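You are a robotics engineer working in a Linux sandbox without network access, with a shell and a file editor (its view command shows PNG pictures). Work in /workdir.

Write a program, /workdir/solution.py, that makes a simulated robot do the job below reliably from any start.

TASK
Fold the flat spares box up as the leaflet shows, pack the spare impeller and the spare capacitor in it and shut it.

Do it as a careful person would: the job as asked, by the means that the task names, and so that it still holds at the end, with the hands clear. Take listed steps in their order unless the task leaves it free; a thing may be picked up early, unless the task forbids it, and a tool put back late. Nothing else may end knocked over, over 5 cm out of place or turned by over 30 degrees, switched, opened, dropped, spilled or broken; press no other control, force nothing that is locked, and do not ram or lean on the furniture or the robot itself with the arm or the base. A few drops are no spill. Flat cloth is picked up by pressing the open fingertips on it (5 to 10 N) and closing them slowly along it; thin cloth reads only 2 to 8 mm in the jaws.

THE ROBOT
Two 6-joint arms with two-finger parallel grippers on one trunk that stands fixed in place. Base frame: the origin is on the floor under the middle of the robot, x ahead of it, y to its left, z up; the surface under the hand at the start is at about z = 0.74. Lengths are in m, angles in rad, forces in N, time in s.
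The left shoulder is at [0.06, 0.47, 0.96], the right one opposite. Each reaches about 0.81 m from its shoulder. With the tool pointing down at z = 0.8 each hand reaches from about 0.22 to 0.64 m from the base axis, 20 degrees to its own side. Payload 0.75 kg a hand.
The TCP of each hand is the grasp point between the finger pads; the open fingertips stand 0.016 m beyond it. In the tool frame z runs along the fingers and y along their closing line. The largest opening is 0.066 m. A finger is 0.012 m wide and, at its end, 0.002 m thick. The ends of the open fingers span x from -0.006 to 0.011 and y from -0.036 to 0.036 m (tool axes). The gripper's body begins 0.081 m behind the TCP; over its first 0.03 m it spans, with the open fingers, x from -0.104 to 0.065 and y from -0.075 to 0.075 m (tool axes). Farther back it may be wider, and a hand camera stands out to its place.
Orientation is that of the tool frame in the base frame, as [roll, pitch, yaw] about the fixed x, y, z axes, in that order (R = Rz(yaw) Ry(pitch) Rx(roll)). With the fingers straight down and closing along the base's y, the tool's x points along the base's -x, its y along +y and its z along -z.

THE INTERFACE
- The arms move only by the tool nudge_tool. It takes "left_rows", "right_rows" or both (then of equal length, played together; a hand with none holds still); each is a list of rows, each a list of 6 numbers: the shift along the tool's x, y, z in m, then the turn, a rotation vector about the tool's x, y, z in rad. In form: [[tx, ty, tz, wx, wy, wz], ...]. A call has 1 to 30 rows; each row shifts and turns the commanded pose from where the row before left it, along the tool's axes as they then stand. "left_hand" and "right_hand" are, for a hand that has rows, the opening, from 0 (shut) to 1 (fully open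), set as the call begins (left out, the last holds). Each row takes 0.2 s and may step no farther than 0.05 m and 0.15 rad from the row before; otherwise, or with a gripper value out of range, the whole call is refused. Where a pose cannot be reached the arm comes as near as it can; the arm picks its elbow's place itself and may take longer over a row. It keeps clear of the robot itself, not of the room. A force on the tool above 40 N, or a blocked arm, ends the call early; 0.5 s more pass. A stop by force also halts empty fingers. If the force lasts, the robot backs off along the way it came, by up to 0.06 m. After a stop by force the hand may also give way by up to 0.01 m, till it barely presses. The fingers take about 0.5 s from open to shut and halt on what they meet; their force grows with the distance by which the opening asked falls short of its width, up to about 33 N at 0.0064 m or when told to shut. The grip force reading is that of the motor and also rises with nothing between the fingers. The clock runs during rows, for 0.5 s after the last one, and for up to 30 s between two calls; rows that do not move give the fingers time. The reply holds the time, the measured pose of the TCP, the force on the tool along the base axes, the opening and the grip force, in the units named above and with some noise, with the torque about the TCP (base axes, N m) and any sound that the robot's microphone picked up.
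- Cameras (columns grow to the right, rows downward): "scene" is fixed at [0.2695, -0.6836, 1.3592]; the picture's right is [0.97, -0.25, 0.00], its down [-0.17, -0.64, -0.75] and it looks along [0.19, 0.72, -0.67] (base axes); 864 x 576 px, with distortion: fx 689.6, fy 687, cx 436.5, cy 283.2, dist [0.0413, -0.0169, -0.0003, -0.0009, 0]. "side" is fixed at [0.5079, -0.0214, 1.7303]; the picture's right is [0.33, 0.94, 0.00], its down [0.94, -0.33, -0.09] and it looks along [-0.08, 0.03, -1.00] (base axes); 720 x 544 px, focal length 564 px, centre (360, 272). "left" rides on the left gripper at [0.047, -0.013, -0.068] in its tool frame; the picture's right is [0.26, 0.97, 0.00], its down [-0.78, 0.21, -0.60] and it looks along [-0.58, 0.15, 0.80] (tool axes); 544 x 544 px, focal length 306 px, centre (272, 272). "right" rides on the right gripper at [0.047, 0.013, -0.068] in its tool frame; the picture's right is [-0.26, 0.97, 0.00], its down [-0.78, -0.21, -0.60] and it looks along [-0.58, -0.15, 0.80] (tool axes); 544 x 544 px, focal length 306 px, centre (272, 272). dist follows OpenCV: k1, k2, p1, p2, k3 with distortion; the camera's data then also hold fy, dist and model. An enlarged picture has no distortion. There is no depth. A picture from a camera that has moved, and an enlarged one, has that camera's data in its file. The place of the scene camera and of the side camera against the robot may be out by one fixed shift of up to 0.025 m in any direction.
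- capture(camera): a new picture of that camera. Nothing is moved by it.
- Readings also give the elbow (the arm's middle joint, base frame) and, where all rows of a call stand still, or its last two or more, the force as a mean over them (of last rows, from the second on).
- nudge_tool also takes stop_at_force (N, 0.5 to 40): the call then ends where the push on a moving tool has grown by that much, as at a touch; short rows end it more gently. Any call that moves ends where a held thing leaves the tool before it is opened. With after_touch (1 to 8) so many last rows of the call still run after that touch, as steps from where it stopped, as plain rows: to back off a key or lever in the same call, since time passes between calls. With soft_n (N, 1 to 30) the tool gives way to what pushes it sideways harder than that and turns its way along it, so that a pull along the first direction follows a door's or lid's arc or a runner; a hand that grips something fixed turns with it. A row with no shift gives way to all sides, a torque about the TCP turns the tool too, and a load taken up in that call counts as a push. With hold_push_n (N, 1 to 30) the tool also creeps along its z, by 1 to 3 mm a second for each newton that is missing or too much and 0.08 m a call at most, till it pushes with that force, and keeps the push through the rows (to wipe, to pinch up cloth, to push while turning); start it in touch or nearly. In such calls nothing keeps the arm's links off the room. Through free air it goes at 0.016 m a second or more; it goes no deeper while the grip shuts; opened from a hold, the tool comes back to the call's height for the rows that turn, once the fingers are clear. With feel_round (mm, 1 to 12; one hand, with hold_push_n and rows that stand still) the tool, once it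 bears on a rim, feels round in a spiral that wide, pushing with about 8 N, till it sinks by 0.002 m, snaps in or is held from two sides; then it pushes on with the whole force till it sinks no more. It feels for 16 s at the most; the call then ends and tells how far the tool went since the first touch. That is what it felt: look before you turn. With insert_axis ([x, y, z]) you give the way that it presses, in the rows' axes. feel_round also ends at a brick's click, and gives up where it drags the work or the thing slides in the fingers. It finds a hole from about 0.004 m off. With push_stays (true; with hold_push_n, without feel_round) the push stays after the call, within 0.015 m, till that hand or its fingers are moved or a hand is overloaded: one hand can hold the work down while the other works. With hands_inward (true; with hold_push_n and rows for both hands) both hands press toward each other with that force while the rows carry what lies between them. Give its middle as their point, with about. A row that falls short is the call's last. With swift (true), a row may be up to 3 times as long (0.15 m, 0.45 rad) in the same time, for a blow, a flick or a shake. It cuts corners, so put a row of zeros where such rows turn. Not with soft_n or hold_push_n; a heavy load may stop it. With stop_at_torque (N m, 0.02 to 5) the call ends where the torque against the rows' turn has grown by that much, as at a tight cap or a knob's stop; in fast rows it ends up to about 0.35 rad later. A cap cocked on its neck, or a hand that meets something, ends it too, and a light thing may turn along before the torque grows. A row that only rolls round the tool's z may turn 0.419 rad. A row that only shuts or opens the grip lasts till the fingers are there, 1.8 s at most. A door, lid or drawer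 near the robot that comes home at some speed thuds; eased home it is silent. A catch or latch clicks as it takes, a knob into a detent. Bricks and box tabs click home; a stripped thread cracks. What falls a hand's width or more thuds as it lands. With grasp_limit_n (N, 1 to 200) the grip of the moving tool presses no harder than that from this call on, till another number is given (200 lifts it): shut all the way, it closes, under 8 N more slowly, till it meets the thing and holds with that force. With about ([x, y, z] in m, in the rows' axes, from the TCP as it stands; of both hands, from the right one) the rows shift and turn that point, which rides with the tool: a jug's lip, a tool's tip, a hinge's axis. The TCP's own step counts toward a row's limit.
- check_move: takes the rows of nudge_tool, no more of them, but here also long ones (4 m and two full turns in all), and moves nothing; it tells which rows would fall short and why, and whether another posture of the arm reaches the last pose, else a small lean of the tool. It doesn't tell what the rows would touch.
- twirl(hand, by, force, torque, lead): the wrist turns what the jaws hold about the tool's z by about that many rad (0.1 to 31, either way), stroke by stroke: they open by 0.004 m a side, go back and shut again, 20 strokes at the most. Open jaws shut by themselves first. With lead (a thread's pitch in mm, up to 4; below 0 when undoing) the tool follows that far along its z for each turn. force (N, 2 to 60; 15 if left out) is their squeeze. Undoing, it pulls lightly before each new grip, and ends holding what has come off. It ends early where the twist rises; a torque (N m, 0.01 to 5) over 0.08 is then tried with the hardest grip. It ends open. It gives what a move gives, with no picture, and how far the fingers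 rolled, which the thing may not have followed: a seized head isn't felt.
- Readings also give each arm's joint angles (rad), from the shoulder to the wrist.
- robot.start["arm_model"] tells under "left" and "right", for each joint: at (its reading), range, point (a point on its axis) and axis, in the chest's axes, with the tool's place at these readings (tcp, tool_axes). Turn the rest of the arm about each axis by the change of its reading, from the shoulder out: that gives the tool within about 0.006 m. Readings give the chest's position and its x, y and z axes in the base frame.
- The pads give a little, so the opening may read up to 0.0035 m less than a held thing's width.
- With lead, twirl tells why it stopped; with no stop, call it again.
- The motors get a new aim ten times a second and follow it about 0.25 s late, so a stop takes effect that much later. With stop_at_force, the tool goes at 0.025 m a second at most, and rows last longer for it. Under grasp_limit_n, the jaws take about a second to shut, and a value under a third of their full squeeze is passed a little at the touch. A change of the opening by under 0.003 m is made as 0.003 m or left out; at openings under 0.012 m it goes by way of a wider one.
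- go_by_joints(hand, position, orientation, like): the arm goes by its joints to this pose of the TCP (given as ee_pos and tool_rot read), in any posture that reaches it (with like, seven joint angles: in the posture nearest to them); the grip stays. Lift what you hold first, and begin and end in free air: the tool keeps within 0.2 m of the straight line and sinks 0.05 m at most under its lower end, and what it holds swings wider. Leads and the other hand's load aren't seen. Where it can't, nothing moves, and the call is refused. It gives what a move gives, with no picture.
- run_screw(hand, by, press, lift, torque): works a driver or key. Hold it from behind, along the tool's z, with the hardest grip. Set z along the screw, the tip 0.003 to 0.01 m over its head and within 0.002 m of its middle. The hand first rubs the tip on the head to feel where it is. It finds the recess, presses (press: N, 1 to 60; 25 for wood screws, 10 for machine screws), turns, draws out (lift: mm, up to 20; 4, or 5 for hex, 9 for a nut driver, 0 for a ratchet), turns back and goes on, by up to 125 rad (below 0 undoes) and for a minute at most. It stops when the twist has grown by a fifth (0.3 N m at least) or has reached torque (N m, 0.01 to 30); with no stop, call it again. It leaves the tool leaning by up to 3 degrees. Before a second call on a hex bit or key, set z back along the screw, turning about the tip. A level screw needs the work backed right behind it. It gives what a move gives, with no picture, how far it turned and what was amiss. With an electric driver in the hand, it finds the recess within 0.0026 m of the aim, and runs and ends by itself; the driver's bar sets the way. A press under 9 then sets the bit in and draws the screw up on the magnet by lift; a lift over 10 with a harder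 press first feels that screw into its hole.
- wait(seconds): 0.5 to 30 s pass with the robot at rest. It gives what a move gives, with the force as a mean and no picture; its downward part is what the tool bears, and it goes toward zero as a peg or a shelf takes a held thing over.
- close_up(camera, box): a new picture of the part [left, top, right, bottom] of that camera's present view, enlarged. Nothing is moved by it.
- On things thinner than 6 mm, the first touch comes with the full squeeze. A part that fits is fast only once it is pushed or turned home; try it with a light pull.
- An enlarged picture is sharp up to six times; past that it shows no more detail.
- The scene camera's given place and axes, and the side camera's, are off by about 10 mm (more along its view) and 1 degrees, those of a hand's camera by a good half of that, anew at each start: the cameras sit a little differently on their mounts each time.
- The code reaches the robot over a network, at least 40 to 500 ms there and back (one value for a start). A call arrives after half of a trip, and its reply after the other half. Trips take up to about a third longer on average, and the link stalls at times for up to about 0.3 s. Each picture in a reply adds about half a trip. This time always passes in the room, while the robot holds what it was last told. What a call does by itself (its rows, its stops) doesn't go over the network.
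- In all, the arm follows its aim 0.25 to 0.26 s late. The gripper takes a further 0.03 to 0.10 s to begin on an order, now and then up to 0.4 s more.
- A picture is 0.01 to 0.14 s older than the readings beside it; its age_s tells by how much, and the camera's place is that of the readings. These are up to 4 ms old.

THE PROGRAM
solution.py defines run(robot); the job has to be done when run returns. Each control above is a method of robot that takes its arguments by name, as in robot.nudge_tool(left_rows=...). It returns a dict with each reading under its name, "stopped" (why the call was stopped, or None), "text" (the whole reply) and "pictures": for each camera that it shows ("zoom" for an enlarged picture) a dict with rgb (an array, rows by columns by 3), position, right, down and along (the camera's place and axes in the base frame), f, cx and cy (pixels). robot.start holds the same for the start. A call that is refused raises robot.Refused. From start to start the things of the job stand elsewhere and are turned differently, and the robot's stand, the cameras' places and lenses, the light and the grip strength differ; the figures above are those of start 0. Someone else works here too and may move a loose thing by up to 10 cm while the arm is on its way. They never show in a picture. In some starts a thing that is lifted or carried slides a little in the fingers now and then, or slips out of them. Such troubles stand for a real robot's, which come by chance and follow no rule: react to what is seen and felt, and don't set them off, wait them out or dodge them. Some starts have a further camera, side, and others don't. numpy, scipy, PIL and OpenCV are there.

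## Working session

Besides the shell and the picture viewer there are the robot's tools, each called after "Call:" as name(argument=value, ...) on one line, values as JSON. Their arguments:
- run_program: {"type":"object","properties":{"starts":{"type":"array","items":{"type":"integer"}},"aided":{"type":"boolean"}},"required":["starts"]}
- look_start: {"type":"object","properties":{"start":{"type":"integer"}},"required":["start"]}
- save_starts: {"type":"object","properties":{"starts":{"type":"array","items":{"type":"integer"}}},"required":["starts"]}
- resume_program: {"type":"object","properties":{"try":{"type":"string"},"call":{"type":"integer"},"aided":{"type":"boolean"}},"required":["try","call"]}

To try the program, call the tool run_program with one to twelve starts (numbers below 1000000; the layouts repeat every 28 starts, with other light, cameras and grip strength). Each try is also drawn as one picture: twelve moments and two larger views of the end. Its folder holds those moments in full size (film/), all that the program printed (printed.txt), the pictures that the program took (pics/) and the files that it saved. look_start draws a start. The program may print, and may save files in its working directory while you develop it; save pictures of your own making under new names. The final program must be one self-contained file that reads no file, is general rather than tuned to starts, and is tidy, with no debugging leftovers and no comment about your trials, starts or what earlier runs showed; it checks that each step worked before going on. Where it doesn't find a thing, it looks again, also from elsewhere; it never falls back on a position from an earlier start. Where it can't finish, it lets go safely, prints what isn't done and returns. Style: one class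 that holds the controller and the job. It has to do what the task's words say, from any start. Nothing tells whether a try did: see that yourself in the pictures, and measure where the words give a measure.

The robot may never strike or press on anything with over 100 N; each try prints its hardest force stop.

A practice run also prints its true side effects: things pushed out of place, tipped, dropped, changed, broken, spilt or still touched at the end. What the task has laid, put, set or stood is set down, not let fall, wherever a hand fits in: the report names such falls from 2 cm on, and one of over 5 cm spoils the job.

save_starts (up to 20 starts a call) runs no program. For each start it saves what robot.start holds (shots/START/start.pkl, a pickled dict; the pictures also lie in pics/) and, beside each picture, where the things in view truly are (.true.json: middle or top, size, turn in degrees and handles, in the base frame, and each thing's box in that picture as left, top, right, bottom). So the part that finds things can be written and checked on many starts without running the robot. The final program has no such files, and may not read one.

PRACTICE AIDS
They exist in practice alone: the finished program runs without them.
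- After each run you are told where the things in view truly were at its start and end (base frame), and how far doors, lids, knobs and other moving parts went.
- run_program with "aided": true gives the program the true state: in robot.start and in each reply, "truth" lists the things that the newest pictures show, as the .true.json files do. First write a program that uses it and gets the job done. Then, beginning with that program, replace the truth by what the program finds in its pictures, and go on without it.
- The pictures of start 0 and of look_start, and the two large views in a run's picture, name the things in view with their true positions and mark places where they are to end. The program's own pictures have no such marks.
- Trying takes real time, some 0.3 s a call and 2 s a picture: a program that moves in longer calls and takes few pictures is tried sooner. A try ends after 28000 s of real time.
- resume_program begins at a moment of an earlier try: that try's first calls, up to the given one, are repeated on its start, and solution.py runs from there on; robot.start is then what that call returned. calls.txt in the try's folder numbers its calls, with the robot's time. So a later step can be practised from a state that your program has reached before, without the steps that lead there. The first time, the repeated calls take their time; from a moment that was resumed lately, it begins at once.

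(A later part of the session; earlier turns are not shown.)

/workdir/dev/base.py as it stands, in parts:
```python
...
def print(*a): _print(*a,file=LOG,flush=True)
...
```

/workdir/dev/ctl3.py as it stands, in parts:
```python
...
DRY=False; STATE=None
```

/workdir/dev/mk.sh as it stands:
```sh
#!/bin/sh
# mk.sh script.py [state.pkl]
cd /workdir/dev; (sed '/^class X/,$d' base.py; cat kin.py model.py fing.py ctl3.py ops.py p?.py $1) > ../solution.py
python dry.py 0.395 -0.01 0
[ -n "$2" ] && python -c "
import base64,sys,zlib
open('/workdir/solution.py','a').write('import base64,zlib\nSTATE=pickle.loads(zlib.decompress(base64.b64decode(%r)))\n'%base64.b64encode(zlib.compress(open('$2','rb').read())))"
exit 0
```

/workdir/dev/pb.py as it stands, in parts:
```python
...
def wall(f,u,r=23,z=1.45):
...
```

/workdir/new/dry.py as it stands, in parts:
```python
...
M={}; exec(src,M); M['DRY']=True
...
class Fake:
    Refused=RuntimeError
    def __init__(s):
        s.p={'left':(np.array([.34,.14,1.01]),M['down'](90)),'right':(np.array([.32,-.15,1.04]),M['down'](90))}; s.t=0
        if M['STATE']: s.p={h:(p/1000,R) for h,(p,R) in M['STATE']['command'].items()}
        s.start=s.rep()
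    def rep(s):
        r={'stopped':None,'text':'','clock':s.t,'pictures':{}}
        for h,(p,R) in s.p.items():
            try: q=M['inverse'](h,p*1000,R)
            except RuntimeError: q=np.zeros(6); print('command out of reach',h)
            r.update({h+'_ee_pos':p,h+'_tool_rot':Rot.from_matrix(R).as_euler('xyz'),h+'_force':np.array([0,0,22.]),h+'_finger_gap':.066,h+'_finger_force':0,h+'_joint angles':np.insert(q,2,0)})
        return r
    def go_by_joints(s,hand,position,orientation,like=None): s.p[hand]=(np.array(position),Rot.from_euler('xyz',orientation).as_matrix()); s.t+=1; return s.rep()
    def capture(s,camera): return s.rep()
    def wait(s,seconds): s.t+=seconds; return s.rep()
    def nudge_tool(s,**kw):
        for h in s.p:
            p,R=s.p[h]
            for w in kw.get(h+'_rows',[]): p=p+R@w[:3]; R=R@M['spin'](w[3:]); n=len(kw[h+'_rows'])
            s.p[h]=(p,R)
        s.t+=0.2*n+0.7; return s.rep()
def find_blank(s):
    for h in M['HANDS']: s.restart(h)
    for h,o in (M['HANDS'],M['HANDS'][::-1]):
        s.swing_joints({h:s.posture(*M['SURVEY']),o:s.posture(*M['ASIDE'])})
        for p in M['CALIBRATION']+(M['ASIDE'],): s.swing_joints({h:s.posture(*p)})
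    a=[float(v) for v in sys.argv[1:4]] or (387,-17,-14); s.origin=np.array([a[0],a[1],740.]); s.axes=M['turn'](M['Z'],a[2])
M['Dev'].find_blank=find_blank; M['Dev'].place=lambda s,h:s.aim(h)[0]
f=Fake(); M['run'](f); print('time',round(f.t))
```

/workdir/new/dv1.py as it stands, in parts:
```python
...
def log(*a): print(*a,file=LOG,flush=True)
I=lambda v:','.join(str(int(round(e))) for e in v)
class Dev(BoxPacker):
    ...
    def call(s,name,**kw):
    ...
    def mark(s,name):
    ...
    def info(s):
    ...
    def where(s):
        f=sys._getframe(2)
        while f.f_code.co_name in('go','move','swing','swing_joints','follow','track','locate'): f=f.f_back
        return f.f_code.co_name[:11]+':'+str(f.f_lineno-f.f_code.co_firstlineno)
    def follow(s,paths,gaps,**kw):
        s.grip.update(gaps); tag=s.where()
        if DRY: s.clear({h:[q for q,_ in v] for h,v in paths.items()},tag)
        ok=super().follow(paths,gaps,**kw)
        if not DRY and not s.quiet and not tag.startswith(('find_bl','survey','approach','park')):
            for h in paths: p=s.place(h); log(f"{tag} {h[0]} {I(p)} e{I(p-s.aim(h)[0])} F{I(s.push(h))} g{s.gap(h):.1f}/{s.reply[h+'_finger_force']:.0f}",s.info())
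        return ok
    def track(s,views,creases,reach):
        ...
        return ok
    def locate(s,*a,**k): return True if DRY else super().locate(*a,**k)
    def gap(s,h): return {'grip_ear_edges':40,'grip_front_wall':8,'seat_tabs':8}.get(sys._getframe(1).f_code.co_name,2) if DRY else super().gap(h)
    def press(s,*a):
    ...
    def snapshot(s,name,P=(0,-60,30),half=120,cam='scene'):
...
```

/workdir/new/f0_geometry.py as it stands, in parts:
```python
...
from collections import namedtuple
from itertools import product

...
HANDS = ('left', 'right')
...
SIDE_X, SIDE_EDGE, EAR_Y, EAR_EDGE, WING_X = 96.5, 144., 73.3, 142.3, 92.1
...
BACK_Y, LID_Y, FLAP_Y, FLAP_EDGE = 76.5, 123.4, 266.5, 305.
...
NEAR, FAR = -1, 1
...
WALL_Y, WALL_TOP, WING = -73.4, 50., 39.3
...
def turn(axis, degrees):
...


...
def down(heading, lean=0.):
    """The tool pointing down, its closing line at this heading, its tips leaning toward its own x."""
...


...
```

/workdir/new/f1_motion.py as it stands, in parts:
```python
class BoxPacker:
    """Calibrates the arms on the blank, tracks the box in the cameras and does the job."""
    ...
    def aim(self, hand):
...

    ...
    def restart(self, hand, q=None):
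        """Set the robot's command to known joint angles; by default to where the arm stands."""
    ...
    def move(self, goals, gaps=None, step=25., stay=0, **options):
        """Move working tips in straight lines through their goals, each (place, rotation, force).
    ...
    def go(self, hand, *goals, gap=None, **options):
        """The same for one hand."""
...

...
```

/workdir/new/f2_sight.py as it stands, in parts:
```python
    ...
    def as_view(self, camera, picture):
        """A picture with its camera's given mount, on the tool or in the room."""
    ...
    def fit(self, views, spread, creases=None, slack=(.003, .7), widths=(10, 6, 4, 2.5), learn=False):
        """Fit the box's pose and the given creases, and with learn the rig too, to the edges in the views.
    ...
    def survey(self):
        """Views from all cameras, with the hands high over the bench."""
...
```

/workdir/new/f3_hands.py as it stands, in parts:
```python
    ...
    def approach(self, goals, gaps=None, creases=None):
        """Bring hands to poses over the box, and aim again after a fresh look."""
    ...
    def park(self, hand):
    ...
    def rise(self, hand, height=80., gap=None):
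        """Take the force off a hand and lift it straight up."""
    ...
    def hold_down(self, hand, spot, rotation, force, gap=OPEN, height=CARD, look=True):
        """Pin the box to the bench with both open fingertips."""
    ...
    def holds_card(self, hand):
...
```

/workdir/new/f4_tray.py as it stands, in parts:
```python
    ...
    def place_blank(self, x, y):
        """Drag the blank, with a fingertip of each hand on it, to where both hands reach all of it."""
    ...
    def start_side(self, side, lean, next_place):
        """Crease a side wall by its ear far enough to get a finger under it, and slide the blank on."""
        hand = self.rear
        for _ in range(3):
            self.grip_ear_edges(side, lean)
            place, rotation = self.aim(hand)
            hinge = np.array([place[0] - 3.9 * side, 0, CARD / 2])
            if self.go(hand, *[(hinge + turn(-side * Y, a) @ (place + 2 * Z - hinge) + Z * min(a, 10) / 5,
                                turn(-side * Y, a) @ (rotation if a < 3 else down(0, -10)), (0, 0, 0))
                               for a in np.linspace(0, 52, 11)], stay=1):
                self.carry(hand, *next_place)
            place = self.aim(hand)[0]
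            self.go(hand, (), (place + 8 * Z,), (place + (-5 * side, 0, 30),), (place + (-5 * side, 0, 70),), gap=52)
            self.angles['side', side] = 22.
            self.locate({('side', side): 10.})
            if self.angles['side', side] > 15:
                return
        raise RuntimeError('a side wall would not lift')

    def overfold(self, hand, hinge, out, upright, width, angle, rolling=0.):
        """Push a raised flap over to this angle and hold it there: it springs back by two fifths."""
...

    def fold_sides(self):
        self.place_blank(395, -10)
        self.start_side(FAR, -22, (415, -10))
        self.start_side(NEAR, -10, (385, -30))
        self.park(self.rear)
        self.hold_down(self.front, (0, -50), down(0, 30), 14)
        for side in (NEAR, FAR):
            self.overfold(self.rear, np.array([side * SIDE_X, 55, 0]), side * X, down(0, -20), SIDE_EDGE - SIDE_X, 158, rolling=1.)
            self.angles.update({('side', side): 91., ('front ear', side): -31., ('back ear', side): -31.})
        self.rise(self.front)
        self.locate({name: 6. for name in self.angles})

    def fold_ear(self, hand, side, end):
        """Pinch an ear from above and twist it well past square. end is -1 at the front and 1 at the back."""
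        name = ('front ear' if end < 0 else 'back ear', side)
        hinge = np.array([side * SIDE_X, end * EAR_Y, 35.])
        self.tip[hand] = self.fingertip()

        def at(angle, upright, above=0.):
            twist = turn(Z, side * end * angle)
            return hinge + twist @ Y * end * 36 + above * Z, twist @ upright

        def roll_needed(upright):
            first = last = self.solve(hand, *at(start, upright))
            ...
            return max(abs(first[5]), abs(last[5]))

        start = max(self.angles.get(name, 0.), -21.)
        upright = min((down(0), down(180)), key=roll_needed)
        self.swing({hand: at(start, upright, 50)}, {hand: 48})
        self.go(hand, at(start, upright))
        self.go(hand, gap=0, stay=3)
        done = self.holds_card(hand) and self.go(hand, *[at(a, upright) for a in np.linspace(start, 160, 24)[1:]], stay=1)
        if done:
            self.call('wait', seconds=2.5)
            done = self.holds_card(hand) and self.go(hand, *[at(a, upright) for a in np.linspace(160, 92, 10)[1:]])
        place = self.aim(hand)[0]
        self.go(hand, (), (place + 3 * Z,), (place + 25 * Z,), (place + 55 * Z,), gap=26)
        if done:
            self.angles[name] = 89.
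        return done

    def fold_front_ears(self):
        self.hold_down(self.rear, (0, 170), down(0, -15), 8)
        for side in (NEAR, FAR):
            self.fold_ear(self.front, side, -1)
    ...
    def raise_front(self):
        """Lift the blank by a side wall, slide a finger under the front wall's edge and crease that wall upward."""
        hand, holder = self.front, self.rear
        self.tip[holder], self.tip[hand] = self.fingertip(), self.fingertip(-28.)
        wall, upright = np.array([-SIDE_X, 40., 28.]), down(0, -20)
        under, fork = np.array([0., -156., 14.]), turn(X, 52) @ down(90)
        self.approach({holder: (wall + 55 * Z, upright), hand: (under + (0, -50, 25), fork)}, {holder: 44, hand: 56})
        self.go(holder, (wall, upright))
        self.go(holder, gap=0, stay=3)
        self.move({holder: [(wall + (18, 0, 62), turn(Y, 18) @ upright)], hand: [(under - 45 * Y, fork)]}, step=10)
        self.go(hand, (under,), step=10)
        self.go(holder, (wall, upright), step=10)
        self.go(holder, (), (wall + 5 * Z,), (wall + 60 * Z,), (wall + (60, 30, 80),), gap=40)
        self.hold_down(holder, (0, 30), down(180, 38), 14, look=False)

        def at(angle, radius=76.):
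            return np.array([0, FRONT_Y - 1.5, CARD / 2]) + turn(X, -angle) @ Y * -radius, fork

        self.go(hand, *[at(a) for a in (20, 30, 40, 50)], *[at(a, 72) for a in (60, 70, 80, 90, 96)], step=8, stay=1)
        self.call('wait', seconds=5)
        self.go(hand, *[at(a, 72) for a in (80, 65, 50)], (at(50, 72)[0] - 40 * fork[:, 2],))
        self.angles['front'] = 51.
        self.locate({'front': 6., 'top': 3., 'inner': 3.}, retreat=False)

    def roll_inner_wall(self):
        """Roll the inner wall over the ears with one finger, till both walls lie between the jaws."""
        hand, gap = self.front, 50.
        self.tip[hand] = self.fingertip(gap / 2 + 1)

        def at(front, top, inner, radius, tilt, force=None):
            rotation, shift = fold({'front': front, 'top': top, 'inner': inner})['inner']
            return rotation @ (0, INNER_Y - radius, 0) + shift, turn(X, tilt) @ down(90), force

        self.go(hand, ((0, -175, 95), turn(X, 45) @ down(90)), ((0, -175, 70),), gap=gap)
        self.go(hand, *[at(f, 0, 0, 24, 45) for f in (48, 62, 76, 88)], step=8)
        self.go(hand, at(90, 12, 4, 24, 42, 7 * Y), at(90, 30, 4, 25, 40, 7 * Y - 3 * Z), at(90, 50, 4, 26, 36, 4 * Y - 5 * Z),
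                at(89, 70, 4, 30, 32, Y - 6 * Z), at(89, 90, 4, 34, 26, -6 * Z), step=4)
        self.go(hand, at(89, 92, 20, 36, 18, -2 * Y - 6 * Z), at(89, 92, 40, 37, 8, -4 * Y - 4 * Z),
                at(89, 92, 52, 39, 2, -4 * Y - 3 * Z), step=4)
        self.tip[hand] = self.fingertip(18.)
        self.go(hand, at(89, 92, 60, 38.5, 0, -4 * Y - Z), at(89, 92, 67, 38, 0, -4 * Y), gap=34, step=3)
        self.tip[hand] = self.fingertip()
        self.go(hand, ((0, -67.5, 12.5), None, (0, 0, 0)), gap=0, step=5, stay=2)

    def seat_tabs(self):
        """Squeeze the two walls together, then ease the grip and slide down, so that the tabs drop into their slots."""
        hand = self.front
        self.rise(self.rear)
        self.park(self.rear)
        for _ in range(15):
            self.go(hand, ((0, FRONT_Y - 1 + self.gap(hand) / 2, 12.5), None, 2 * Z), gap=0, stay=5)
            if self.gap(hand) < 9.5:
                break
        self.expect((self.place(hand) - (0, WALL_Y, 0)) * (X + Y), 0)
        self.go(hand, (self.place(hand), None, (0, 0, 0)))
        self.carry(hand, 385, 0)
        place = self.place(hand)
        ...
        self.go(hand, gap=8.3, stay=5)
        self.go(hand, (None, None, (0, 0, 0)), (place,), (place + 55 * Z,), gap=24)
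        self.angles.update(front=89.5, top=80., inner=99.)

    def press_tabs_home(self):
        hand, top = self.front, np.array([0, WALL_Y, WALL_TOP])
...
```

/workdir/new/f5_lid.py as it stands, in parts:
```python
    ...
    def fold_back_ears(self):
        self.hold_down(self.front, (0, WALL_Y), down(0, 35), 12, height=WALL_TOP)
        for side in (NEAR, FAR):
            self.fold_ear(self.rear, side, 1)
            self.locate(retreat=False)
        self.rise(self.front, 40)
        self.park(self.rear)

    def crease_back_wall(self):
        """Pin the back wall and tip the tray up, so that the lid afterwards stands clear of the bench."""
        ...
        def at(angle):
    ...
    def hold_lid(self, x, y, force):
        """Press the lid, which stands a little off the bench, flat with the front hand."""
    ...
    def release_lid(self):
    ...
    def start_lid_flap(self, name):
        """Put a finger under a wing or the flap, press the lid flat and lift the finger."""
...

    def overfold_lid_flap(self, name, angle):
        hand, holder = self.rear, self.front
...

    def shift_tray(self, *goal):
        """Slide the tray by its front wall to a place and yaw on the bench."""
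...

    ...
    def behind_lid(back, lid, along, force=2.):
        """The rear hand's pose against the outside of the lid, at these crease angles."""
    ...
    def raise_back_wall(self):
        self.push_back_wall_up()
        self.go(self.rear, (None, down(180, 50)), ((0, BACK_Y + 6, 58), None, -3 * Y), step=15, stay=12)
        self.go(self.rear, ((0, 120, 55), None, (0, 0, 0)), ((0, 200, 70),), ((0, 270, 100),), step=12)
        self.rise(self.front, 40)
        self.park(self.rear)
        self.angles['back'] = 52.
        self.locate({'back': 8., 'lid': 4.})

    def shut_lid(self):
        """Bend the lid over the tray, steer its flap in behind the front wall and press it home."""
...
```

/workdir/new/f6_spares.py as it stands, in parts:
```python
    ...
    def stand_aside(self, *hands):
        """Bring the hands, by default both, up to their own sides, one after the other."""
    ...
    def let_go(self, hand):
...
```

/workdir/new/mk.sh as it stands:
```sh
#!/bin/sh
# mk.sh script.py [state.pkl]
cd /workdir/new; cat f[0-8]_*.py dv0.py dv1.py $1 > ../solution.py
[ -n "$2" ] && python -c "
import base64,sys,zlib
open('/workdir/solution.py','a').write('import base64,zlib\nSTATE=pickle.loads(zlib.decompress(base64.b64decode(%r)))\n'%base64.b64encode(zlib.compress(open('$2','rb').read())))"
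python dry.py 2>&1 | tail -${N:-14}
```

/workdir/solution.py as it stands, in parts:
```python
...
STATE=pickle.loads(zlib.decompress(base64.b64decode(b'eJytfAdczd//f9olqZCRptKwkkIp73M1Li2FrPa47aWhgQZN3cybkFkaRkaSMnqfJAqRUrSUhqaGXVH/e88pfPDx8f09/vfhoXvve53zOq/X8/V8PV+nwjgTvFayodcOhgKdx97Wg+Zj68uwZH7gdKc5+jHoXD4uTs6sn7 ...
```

View /workdir/tmp/m.png

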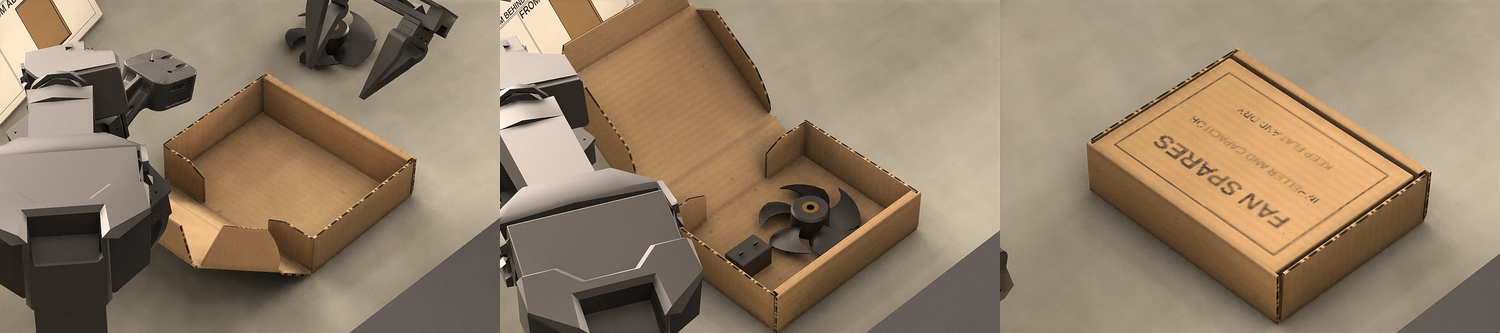

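```bash
cd /workdir; grep -n -A14 "^def run" runs/060_start5/solution.py | cut -c1-220; grep -n "see \|MARK" runs/060_start5/log.txt | cut -c1-170; grep -n -A8 "^def run" runs/059_start5/solution.py runs/058_start5/solution.py | cut -c1-220; grep "see \|start_side\|grip_ear_ed:2[0-9]\|STOP" runs/051_start5/log.txt | cut -c1-170
```

```text
1151:def run(robot):
1152-    s=Dev(robot,STATE); s.keep_views=True
1153-    s.carry
1154-    for n in (('wing',NEAR),('wing',FAR),'flap'):
1155-        s.start_lid_flap(n)
1156-        if s.angles[n]<20: return
1157-    s.mark('started')
1158-    for n,a in ((('wing',NEAR),159),(('wing',FAR),159),('flap',170)):
1159-        s.overfold_lid_flap(n,a); s.mark(short(n))
1160-import base64,zlib
1161-STATE=pickle.loads(zlib.decompress(base64.b64decode(b'eJylXAlcTF3cTntJFLKkVakQrWjhntFGmxJC2pv2RZsSWmhlsk5C2UpJZElSpHsqpRDtlqKUtGqRraK+mXPK+npf3/fNz89Mc8+995z/+S/P8/xvhbLHBeixoNcuuiyNy97Wg+pj60u3ZPzA7k519KPTOHxcnJyZ7
1:  see approach:4 337 ok 191/228 61/64 189/201 205/250 moved 0,0 err 2,0 0.1 back=10(10) | 
12:  see start_lid_f:19 351 ok 191/242 68/69 154/179 211/260 moved 6,5 err 3,0 -0.0 back=9(9) wing-=53(53) | 
13:  see approach:4 356 ok 53/54 60/65 229/239 174/225 moved -1,0 err 2,1 -0.0 back=9(9) | 
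22:  see start_lid_f:19 368 ok 80/86 62/67 233/245 177/236 moved 1,2 err 2,1 -0.1 back=8(9) wing+=47(46) | 
23:  see approach:4 373 ok 116/122 64/68 217/222 201/269 moved 0,0 err 2,1 0.0 back=8(9) | 
32:  see start_lid_f:19 385 ok 102/112 58/64 206/212 184/252 moved 2,3 err 2,0 -0.1 back=8(9) flap=51(50) | 
33:MARK started 385
34:  see approach:4 390 ok 45/48 59/69 173/191 160/232 moved 0,0 err 2,1 -0.1  | 
45:  see overfold_li:11 405 ok 45/52 60/66 194/222 166/243 moved 1,5 err 2,0 0.3 back=7(9) wing-=99(98) | 
46:MARK wing- 405
47:  see approach:4 410 ok 33/40 55/64 234/253 210/264 moved 1,0 err 3,1 0.3  | 
58:  see overfold_li:11 425 ok 51/64 58/68 199/211 197/250 moved 4,5 err 2,0 -0.4 back=7(8) wing+=101(100) | 
59:MARK wing+ 425
60:  see approach:4 430 ok 51/52 55/64 197/211 205/265 moved 0,0 err 2,0 -0.4 side-=94(90) | 
78:  see overfold_li:11 452 ok 49/60 54/68 203/213 188/244 moved 1,2 err 2,-1 -0.4 side-=94(90) back=7(8) flap=102(104) | 
79:MARK flap 452
runs/059_start5/solution.py:1132:def run(robot):
runs/059_start5/solution.py-1133-    s=Dev(robot,STATE); s.angles.update(top=89.6,inner=89.6); s.keep_views=True
runs/059_start5/solution.py-1134-    s.quiet=True; s.grip_front_wall(); s.carry(s.front,385,0); s.go(s.front,(),(s.aim(s.front)[0]+70*Z,),gap=30); s.quiet=False
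runs/059_start5/solution.py-1135-    s.fold_back_ears(); s.mark('backears')
runs/059_start5/solution.py-1136-    s.crease_back_wall(); s.mark('creased')
runs/059_start5/solution.py-1137-    for n,a in ((('wing',NEAR),159),(('wing',FAR),159),('flap',170)):
runs/059_start5/solution.py-1138-        s.fold_lid_flap(n,a); s.mark(short(n))
runs/059_start5/solution.py-1139-import base64,zlib
runs/059_start5/solution.py-1140-STATE=pickle.loads(zlib.decompress(base64.b64decode(b'eJytfAc8ld8fv72SIkkpKzJaEmXVc651ZUXa9rhWIitSiTLral6pNMmoaEhC5TmIqJQRMioZmRltKf7XOfRtfr/9/v//ffXKvfc5z/Oc8zmf8X6/Pw8hHLHbqSzotZMhT+d2t
--
runs/058_start5/solution.py:1027:def run(robot):
runs/058_start5/solution.py-1028-    s=Dev(robot,STATE); hand=s.front
runs/058_start5/solution.py-1029-    Zm=lambda n:s.snapshot(n,(50,-65,15),45)
runs/058_start5/solution.py-1030-    for k in range(12):
runs/058_start5/solution.py-1031-        if s.gap(hand)<9.5: break
runs/058_start5/solution.py-1032-        s.go(hand,((0,-77.6+s.gap(hand)/2,12.5),None,(0,0,2)),gap=0,stay=5)
runs/058_start5/solution.py-1033-    p=s.place(hand)
runs/058_start5/solution.py-1034-    s.go(hand,(p,None,-6*Z),stay=2)
runs/058_start5/solution.py-1035-    s.go(hand,gap=5,stay=5); Zm('s0')
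  see approach:4 53 ok 147/152 123/142 216/234 207/268 moved 0,0 err 2,-1 0.2  | 
  see place_blank:19 61 ok 73/105 62/75 222/227 219/271 moved 6,0 err 2,-1 -0.0  |  @399,-9,742 -4 0
  see approach:4 66 ok 149/154 126/137 231/236 217/273 moved 0,0 err 2,-1 -0.0  | 
  see place_blank:19 74 ok 70/128 52/68 226/230 215/276 moved 5,1 err 2,-1 -0.3  |  @398,-8,742 -2 0
  see approach:4 79 ok 76/100 51/69 242/278 200/271 moved 0,1 err 2,-1 -0.2  | 
STOP stopped in row 6 (left hand): the held thing left the tool; the commanded pose is now the measured one
  see start_side:14 92 ok 85/91 54/73 226/232 188/271 moved 2,0 err 2,-1 0.4 side+=-0(0) |  @400,-8,742 -2 0
  see approach:4 97 ok 78/104 53/72 238/270 194/269 moved 0,0 err 2,-1 0.4  | 
STOP stopped in row 10 (left hand): the held thing left the tool; the commanded pose is now the measured one
  see start_side:14 110 ok 81/84 50/67 227/235 224/269 moved 0,-2 err 1,-1 -0.2 side+=6(6) | side+=6 @400,-10,742 -1 0
  see approach:4 115 ok 79/102 51/66 237/275 205/268 moved 0,0 err 1,-1 -0.1  | 
  see start_side:14 127 ok 35/79 43/61 215/239 232/272 moved -9,10 err 3,1 0.1 side+=28(27) | side+=27 @403,-1,741 -1 0
  see approach:4 132 ok 106/117 45/59 217/246 221/278 moved -1,-2 err 2,-1 0.0  | 
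  see start_side:14 144 ok 99/104 33/46 193/229 207/279 moved 10,0 err 1,1 -0.3 side-=23(23) | side-=23 @394,-31,742 0 0
  see approach:4 150 ok 259/260 64/87 182/227 227/263 moved 1,0 err 2,0 -0.2  | 
  see fold_sides:10 178 ok 84/107 90/108 262/314 217/305 moved 3,2 err 2,0 -0.5 side+=95(95) side-=93(92) ear-=-32(-32) rear-=-33(-32) ear+=-40(-40) rear+=-40(-40) | ear+
  see approach:4 183 ok 185/193 90/107 279/284 238/327 moved 0,0 err 2,-1 -0.5  | 
  see fold_front_:4 197 ok 107/125 97/101 255/267 263/302 moved 0,-2 err 2,-1 -0.0  | ear-=90 side-=90 @397,-30,742 0 0
  see fold_front_:4 208 ok 71/103 48/58 242/253 257/283 moved 1,-1 err 2,0 -0.1  | ear+=90 side+=90 @398,-32,741 0 0
  see fold_front_:6 213 ok 122/132 48/59 258/265 220/283 moved -1,0 err 2,-1 -0.2  |  @398,-31,742 0 0
  see approach:4 218 ok 80/87 137/138 225/245 235/289 moved 0,0 err 2,-1 -0.2  | 
  see approach:4 230 FAIL 32/77 73/117 152/252 192/304 moved 0,0 err -1,-3 0.8  | 
  see approach:4 234 FAIL 26/75 75/115 199/259 223/320 moved 0,0 err -1,-3 0.8  | 
  see approach:4 240 FAIL 39/198 10/120 69/262 49/294 moved 0,0 err 35,-36 -6.2  | inner=1 top=0 front=-1 @365,4,742 -6 0
  see approach:4 240 ok 188/189 110/114 263/263 223/287 moved -33,35 err 2,0 -0.4 side+=91(90) side-=92(92) ear-=91(90) rear-=-32(-32) ear+=91(89) rear+=-41(-40) | 
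  see approach:4 245 ok 58/74 114/117 237/245 249/301 moved 0,0 err 2,-1 -0.4  | 
  see raise_front:22 256 FAIL 1/1 58/118 194/300 219/290 moved 0,0 err 2,1 -0.4 front=51(0) top=0(0) inner=0(1) | 
  see raise_front:22 260 FAIL 1/1 55/115 200/306 239/304 moved 0,0 err 2,1 -0.4 front=51(0) top=0(0) inner=0(1) | 
```

```bash
cd /workdir/new; python - <<'E'
s=open('f2_sight.py').read()
a=s.index("    def locate(")
s=s[:a]+'''    def track_either(self, views, creases, otherwise, reach):
        """Track the box as it is expected and, if other crease angles are given, as those; keep the better fit."""
        start, fits = (self.origin, self.axes, self.angles), []
        for angles in ({}, otherwise) if otherwise else ({},):
            self.origin, self.axes, self.angles = *start[:2], {**start[2], **angles}
            for view in views:
                view['slack'] = np.zeros(6)
            if self.track(views, {**creases, **dict.fromkeys(angles, 9.)}, reach):
                fits.append((sum(3 * view['fitted'] - 2 * view['tested'] for view in views), (self.origin, self.axes, self.angles)))
        self.origin, self.axes, self.angles = max(fits, key=lambda fit: fit[0])[1] if fits else start
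        return bool(fits)

    def locate(self, creases=None, otherwise=None, retreat=True):
        """Look for the box where it is expected, then farther off, then, if the hands may leave, from above.

        creases names the angles to be measured, each with its expected error; otherwise gives the angles
        at which they stand if the last step failed. Returns whether the box was seen from where the hands were.
        """
        creases = {**{name: 2. for name, angle in self.angles.items() if angle}, **(creases or {})}
        if self.track_either([self.view(camera) for camera in self.cameras], creases, otherwise, 0):
            return True
        if self.track_either([self.view(camera, whole=True) for camera in self.cameras], creases, otherwise, 120.):
            return True
        if not retreat:
            return False
        self.move({hand: [(self.aim(hand)[0] * (X + Y) + Z * max(130, self.aim(hand)[0][2]),)] for hand in HANDS})
        views = self.survey()
        for reach, doubt in ((0, 1), (120., 1), (120., 4)):
            if self.track_either(views, {name: min(doubt * spread, 30) for name, spread in creases.items()}, otherwise, reach):
                return False
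        raise RuntimeError('the box is not where or as it should be')
'''
open('f2_sight.py','w').write(s)

s=open('f4_tray.py').read()
s=s.replace('''        hand = self.rear
        for _ in range(3):
            self.grip_ear_edges''','''        hand = self.rear
        for _ in range(6):
            self.grip_ear_edges''')
a=s.index("    def fold_sides("); b=s.index("    def fold_ear(")
s=s[:a]+'''    def fold_sides(self):
        self.place_blank(395, -10)
        self.start_side(FAR, -22, (415, -10))
        self.start_side(NEAR, -10, (385, -30))
        for more in range(3):
            self.park(self.rear)
            self.hold_down(self.front, (0, -50), down(0, 30), 14)
            before = dict(self.angles)
            for side in (NEAR, FAR):
                if self.angles['side', side] < 83:
                    self.overfold(self.rear, np.array([side * SIDE_X, 55, 0]), side * X, down(0, -20),
                                  SIDE_EDGE - SIDE_X, 158 + 3 * more, rolling=1.)
                    self.angles.update({('side', side): 91., ('front ear', side): -33., ('back ear', side): -33.})
            self.rise(self.front)
            self.locate({name: 15. for name in self.angles}, {name: before.get(name, 0.) for name in self.angles})
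            if min(self.angles['side', side] for side in (NEAR, FAR)) >= 83:
                return
        raise RuntimeError('a side wall would not stand')

'''+s[b:]
s=s.replace('''        if done:
            self.angles[name] = 89.
        return done

    def fold_front_ears(self):
        self.hold_down(self.rear, (0, 170), down(0, -15), 8)
        for side in (NEAR, FAR):
            self.fold_ear(self.front, side, -1)
            self.locate(retreat=False)
        self.rise(self.rear)
        self.locate()
''','''        self.angles[name] = 89. if done else start + 30
        self.locate({name: 6. if done else 30.}, retreat=False)

    def fold_ears(self, hand, end):
        for side in (NEAR, FAR):
            name = ('front ear' if end < 0 else 'back ear', side)
            for _ in range(4):
                self.fold_ear(hand, name, side, end)
                if self.angles[name] > 78:
                    break
            else:
                raise RuntimeError('an ear would not stay folded')

    def fold_front_ears(self):
        self.hold_down(self.rear, (0, 170), down(0, -15), 8)
        self.fold_ears(self.front, -1)
        self.rise(self.rear)
        self.locate()
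''')
s=s.replace('''    def fold_ear(self, hand, side, end):''','''    def fold_ear(self, hand, name, side, end):''').replace('''        name = ('front ear' if end < 0 else 'back ear', side)
        hinge = np.array([side * SIDE_X, end''','''        hinge = np.array([side * SIDE_X, end''')
s=s.replace('''        self.go(holder, gap=0, stay=3)
        self.move({holder: [(wall + (18, 0, 62), turn(Y, 18) @ upright)], hand: [(under - 45 * Y, fork)]}, step=10)
        self.go(hand, (under,), step=10)
''','''        self.go(holder, gap=0, stay=3)
        lifted = self.holds_card(holder) and self.move(
            {holder: [(wall + (18, 0, 62), turn(Y, 18) @ upright)], hand: [(under - 45 * Y, fork)]}, step=10)
        if not (lifted and self.go(hand, (under,), step=10) and self.holds_card(holder)):
            self.go(hand, (under + (0, -50, 25),))
            self.rise(holder, 60, gap=44)
            return False
''')
s=s.replace('''        self.locate({'front': 6., 'top': 3., 'inner': 3.}, retreat=False)
''','''        self.locate({'front': 6., 'top': 3., 'inner': 3.}, {'front': 0.}, retreat=False)
        if self.angles['front'] > 30:
            return True
        self.rise(holder)
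        return False
''')
s=s.replace('''        self.go(hand, at(89, 92, 20, 36, 18, -2 * Y - 6 * Z), at(89, 92, 40, 37, 8, -4 * Y - 4 * Z),
                at(89, 92, 52, 39, 2, -4 * Y - 3 * Z), step=4)
''','''        self.go(hand, at(89, 92, 20, 36, 18, -2 * Y - 6 * Z), at(89, 92, 40, 37, 8, -4 * Y - 4 * Z),
                at(89, 92, 52, 39, 2, -4 * Y - 3 * Z), step=4)
''')
s=s.replace('''        self.angles.update(front=89.5, top=80., inner=99.)
''','''        self.angles.update(front=89.5, top=80., inner=99.)
        self.locate(otherwise={'front': 52., 'top': 54., 'inner': 63.})
''')
s+='''
    def fold_front_wall(self):
        if not any(self.raise_front() for _ in range(5)):
            raise RuntimeError('the front wall would not lift')
        for _ in range(3):
            self.roll_inner_wall()
            self.seat_tabs()
            if self.angles['front'] > 80:
                self.press_tabs_home()
                return
            self.hold_down(self.rear, (0, 30), down(180, 38), 14)
        raise RuntimeError('the tabs would not catch in their slots')
'''
open('f4_tray.py','w').write(s)

s=open('f5_lid.py').read()
s=s.replace('''        for side in (NEAR, FAR):
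            self.fold_ear(self.rear, side, 1)
            self.locate(retreat=False)
''','''        self.fold_ears(self.rear, 1)
''')
s=s.replace('''        self.go(self.rear, (None, down(180, 50)), ((0, BACK_Y + 6, 58), None, -3 * Y), step=15, stay=12)
        self.go(self.rear, ((0, 120, 55), None, (0, 0, 0)), ((0, 200, 70),), ((0, 270, 100),), step=12)
''','''        self.call('wait', seconds=2)
        self.go(self.rear, *[self.behind_lid(back, 0, 250, 0) for back in (75, 60, 45, 33)], ((0, 290, 95),), step=15)
''').replace("self.angles['back'] = 52.","self.angles['back'] = 36.")
a=s.index("    def overfold_lid_flap("); b=s.index("    def shift_tray(")
s=s[:a]+'''    def overfold_wing(self, side, angle):
        hand, holder, hinge = self.rear, self.front, np.array([side * WING_X, 228, 0])
        self.approach({hand: (hinge + (0, 30, 110), down(180, 20)), holder: ((0, 150, 88), down(180, -36))})
        self.hold_lid(0, 150, 18)
        self.overfold(hand, hinge, side * X, down(180, 20), WING, angle)
        self.release_lid()
        self.angles['wing', side] = 85.
        self.locate({('wing', side): 18., 'back': 4.})

    def fold_wings_and_flap(self):
        """The wings are creased to stand square; the flap only half way, so that it later grips the front wall."""
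        for name in (('wing', NEAR), ('wing', FAR), 'flap'):
            for _ in range(4):
                if self.angles.get('back', 0) < 6:
                    self.crease_back_wall()
                self.start_lid_flap(name)
                if self.angles[name] > 25:
                    break
            else:
                raise RuntimeError('a wing or the flap would not lift')
        for side in (NEAR, FAR):
            for more in range(3):
                self.overfold_wing(side, 157 + 4 * more)
                if self.angles['wing', side] > 87:
                    break
            else:
                raise RuntimeError('a wing would not stand')

'''+s[b:]
s=s.replace("    def shut_lid(self):","    def tuck_lid_in(self):")
s+='''        self.angles.update(back=88., lid=92., flap=86.)
        self.locate({'back': 4., 'lid': 4.}, {'back': 53., 'lid': 48., 'flap': 45.})

    def shut_lid(self):
        for _ in range(4):
            self.shift_tray(395, -80)
            self.tuck_lid_in()
            if self.angles['back'] > 82 and self.angles['back'] + self.angles['lid'] > 175:
                return
        raise RuntimeError('the lid would not stay shut')
'''
open('f5_lid.py','w').write(s)
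open('f7_job.py','w').write('''
    # ------------------------------------------------------------------ the job

    def withdraw(self):
        """Set down what a hand still holds, open both hands and take them up and away."""
        for hand in HANDS:
            self.restart(hand)
            if self.reply[hand + '_finger_force'] > 15 and self.gap(hand) > 12:
                self.go(hand, (self.aim(hand)[0] * (X + Y) + 5 * Z,), step=4, stop_at_force=10)
            self.let_go(hand)
        self.stand_aside()

    def run(self):
        steps = [('finding the blank', self.find_blank), ('making room for it', self.make_room),
                 ('folding the sides', self.fold_sides), ('folding the front ears', self.fold_front_ears),
                 ('folding the front wall', self.fold_front_wall), ('folding the back ears', self.fold_back_ears),
                 ('folding the wings and the flap', self.fold_wings_and_flap), ('raising the back wall', self.raise_back_wall),
                 ('packing the spares', self.pack_spares), ('shutting the lid', self.shut_lid)]
        try:
            while steps:
                steps[0][1]()
                steps.pop(0)
            self.stand_aside()
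            print('The box is folded, packed and shut.')
        except (RuntimeError, self.robot.Refused) as trouble:
            print(f'Stopped: {trouble}. Not done: {", ".join(name for name, _ in steps)}.')
            with suppress(RuntimeError, self.robot.Refused):
                self.withdraw()
''')
open('f9_run.py','w').write('''

def run(robot):
    BoxPacker(robot).run()
''')
s=open('f0_geometry.py').read().replace('from itertools','from contextlib import suppress\nfrom itertools'); open('f0_geometry.py','w').write(s)
s=open('dv1.py').read()
s=s.replace("('go','move','swing','swing_joints','follow','track','locate')","('go','move','swing','swing_joints','follow','track','track_either','locate')")
s=s.replace("('find_bl','survey','approach','park')","('find_bl','survey','approach','park','look_d','stand_a')")
s+='''    def spares(s): return ' '.join(f"{n[6:9]}@{I(np.array(t['centre'])*1000)}/{t['yaw']:.0f}/{t['tilt']}" for n,t in s.truth.items() if n.startswith('spare '))
    def spot(s,v,n):
        if DRY: return s.last_seen.get(n,DRYSPOT[n]),23.
        r=super().spot(v,n); log('  spot',s.calls,n[:3],r and (I(r[0][:2]),round(r[1])),s.spares()); return r
    def lies_at(s,slot):
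        r=DRY or super().lies_at(slot); log('  lies',r,s.spares()); return r
    def withdraw(s): log('GIVE UP',repr(sys.exc_info()[1])); super().withdraw()
DRYSPOT={'impeller':np.array([534,-287,740.]),'capacitor':np.array([410,256,740.])}
def _wrap(n):
    f=getattr(BoxPacker,n)
    def g(s,*a):
        import time; t=time.process_time(); r=f(s,*a); log('DONE',n,round(s.reply['clock']),'cpu',round(time.process_time()-t)); s.mark(n); return r
    setattr(Dev,n,g)
for _n in 'find_blank make_room fold_sides fold_front_ears fold_front_wall fold_back_ears fold_wings_and_flap raise_back_wall pack_spares shut_lid'.split(): _wrap(_n)
STEPS='find_blank make_room fold_sides fold_front_ears fold_front_wall fold_back_ears fold_wings_and_flap raise_back_wall pack_spares shut_lid'.split()
def run_from(robot,first=None,last=None):
    s=Dev(robot,STATE); i=STEPS.index(first) if first else 0; j=STEPS.index(last) if last else 99
    for k,n in enumerate(STEPS):
        if k<i or k>j: setattr(Dev,n,lambda s:None)
    s.run(); s.snapshot('end',(0,0,30),170); log(s.info(),s.spares())
'''
s=s.replace("    def locate(s,*a,**k): return True if DRY","    def as_view(s,*a): return None if DRY else super().as_view(*a)\n    def locate(s,*a,**k): return True if DRY")
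s=s.replace("{'grip_ear_edges':40,","{'holds':35,'let_go':35,'grip_ear_edges':40,")
open('dv1.py','w').write(s)
s=open('dry.py').read().replace("def capture(s,camera): return s.rep()","def capture(s,camera): return {**s.rep(),'pictures':{camera:0}}").replace("Refused=RuntimeError","Refused=KeyboardInterrupt")
s=s.replace("s.axes=M['turn'](M['Z'],a[2])","s.axes=M['turn'](M['Z'],a[2])\n    if s.axes[1,1]<0: s.axes=s.axes@np.diag([-1.,1,1]); s.front,s.rear,s.handed='left','right',M['MIRROR']")
open('dry.py','w').write(s)
E
echo 'def run(robot): run_from(robot)' > xall.py; N=70 ./mk.sh xall.py
```

```text
DONE make_room 157 cpu 0
DONE fold_sides 252 cpu 1
DONE fold_front_ears 295 cpu 0
DONE fold_front_wall 379 cpu 1
   !! fold_ear:17 l.limit=5
   !! fold_ear:18 l.limit=5
   !! fold_ear:19 l.limit=5
   !! fold_ear:20 l.reach=13
DONE fold_back_ears 435 cpu 1
   !! overfold:13 l.cam-('wing', -1)=3
   !! overfold:14 l.cam-('wing', -1)=1
   !! overfold:13 l.cam-('wing', -1)=3
   !! overfold:14 l.cam-('wing', -1)=1
Stopped: a wing would not stand. Not done: folding the wings and the flap, raising the back wall, packing the spares, shutting the lid.
GIVE UP RuntimeError('a wing would not stand')
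 
time 635
```

```bash
cd /workdir/new; sed -i "s/self.angles\['wing', side\] = 85./self.angles['wing', side] = 92./" f5_lid.py; N=70 ./mk.sh xall.py | tail -16; python dry.py 385 -110 168 | tail -30
```

```text
   !! fold_ear:20 l.reach=13
DONE fold_back_ears 435 cpu 1
DONE fold_wings_and_flap 570 cpu 2
   !! push_back_w:8 l.cam-flap=-0
DONE raise_back_wall 600 cpu 0
   !! carry:3 r.cam-('wing', -1)=-1
  lies True 
  lies True 
DONE pack_spares 704 cpu 1
   !! push_back_w:9 l.cam-flap=8
   !! tuck_lid_in:10 l.brk-flap=-1 l.brk-lid=-1 l.motor-flap=-0 l.motor-lid=5
   !! tuck_lid_in:19 l.motor-flap=-1 l.motor-lid=-1 l.brk-lid=-1 l.brk-flap=1
DONE shut_lid 771 cpu 1
The box is folded, packed and shut.
 
time 777
DONE make_room 158 cpu 0
DONE fold_sides 251 cpu 1
DONE fold_front_ears 294 cpu 0
DONE fold_front_wall 379 cpu 1
   !! fold_ear:17 r.limit=5
   !! fold_ear:18 r.limit=5
   !! fold_ear:19 r.limit=5
   !! fold_ear:20 r.reach=13
DONE fold_back_ears 436 cpu 1
DONE fold_wings_and_flap 570 cpu 2
   !! push_back_w:8 r.cam-flap=-0
DONE raise_back_wall 600 cpu 0
   !! carry:3 l.cam-('wing', -1)=-1
  lies True 
  lies True 
DONE pack_spares 703 cpu 1
   !! push_back_w:9 r.cam-flap=8
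   !! tuck_lid_in:10 r.brk-flap=-1 r.brk-lid=-1 r.motor-flap=-0 r.motor-lid=5
   !! tuck_lid_in:19 r.motor-flap=-1 r.motor-lid=-1 r.brk-lid=-1 r.brk-flap=1
DONE shut_lid 771 cpu 1
The box is folded, packed and shut.
 
time 776
```

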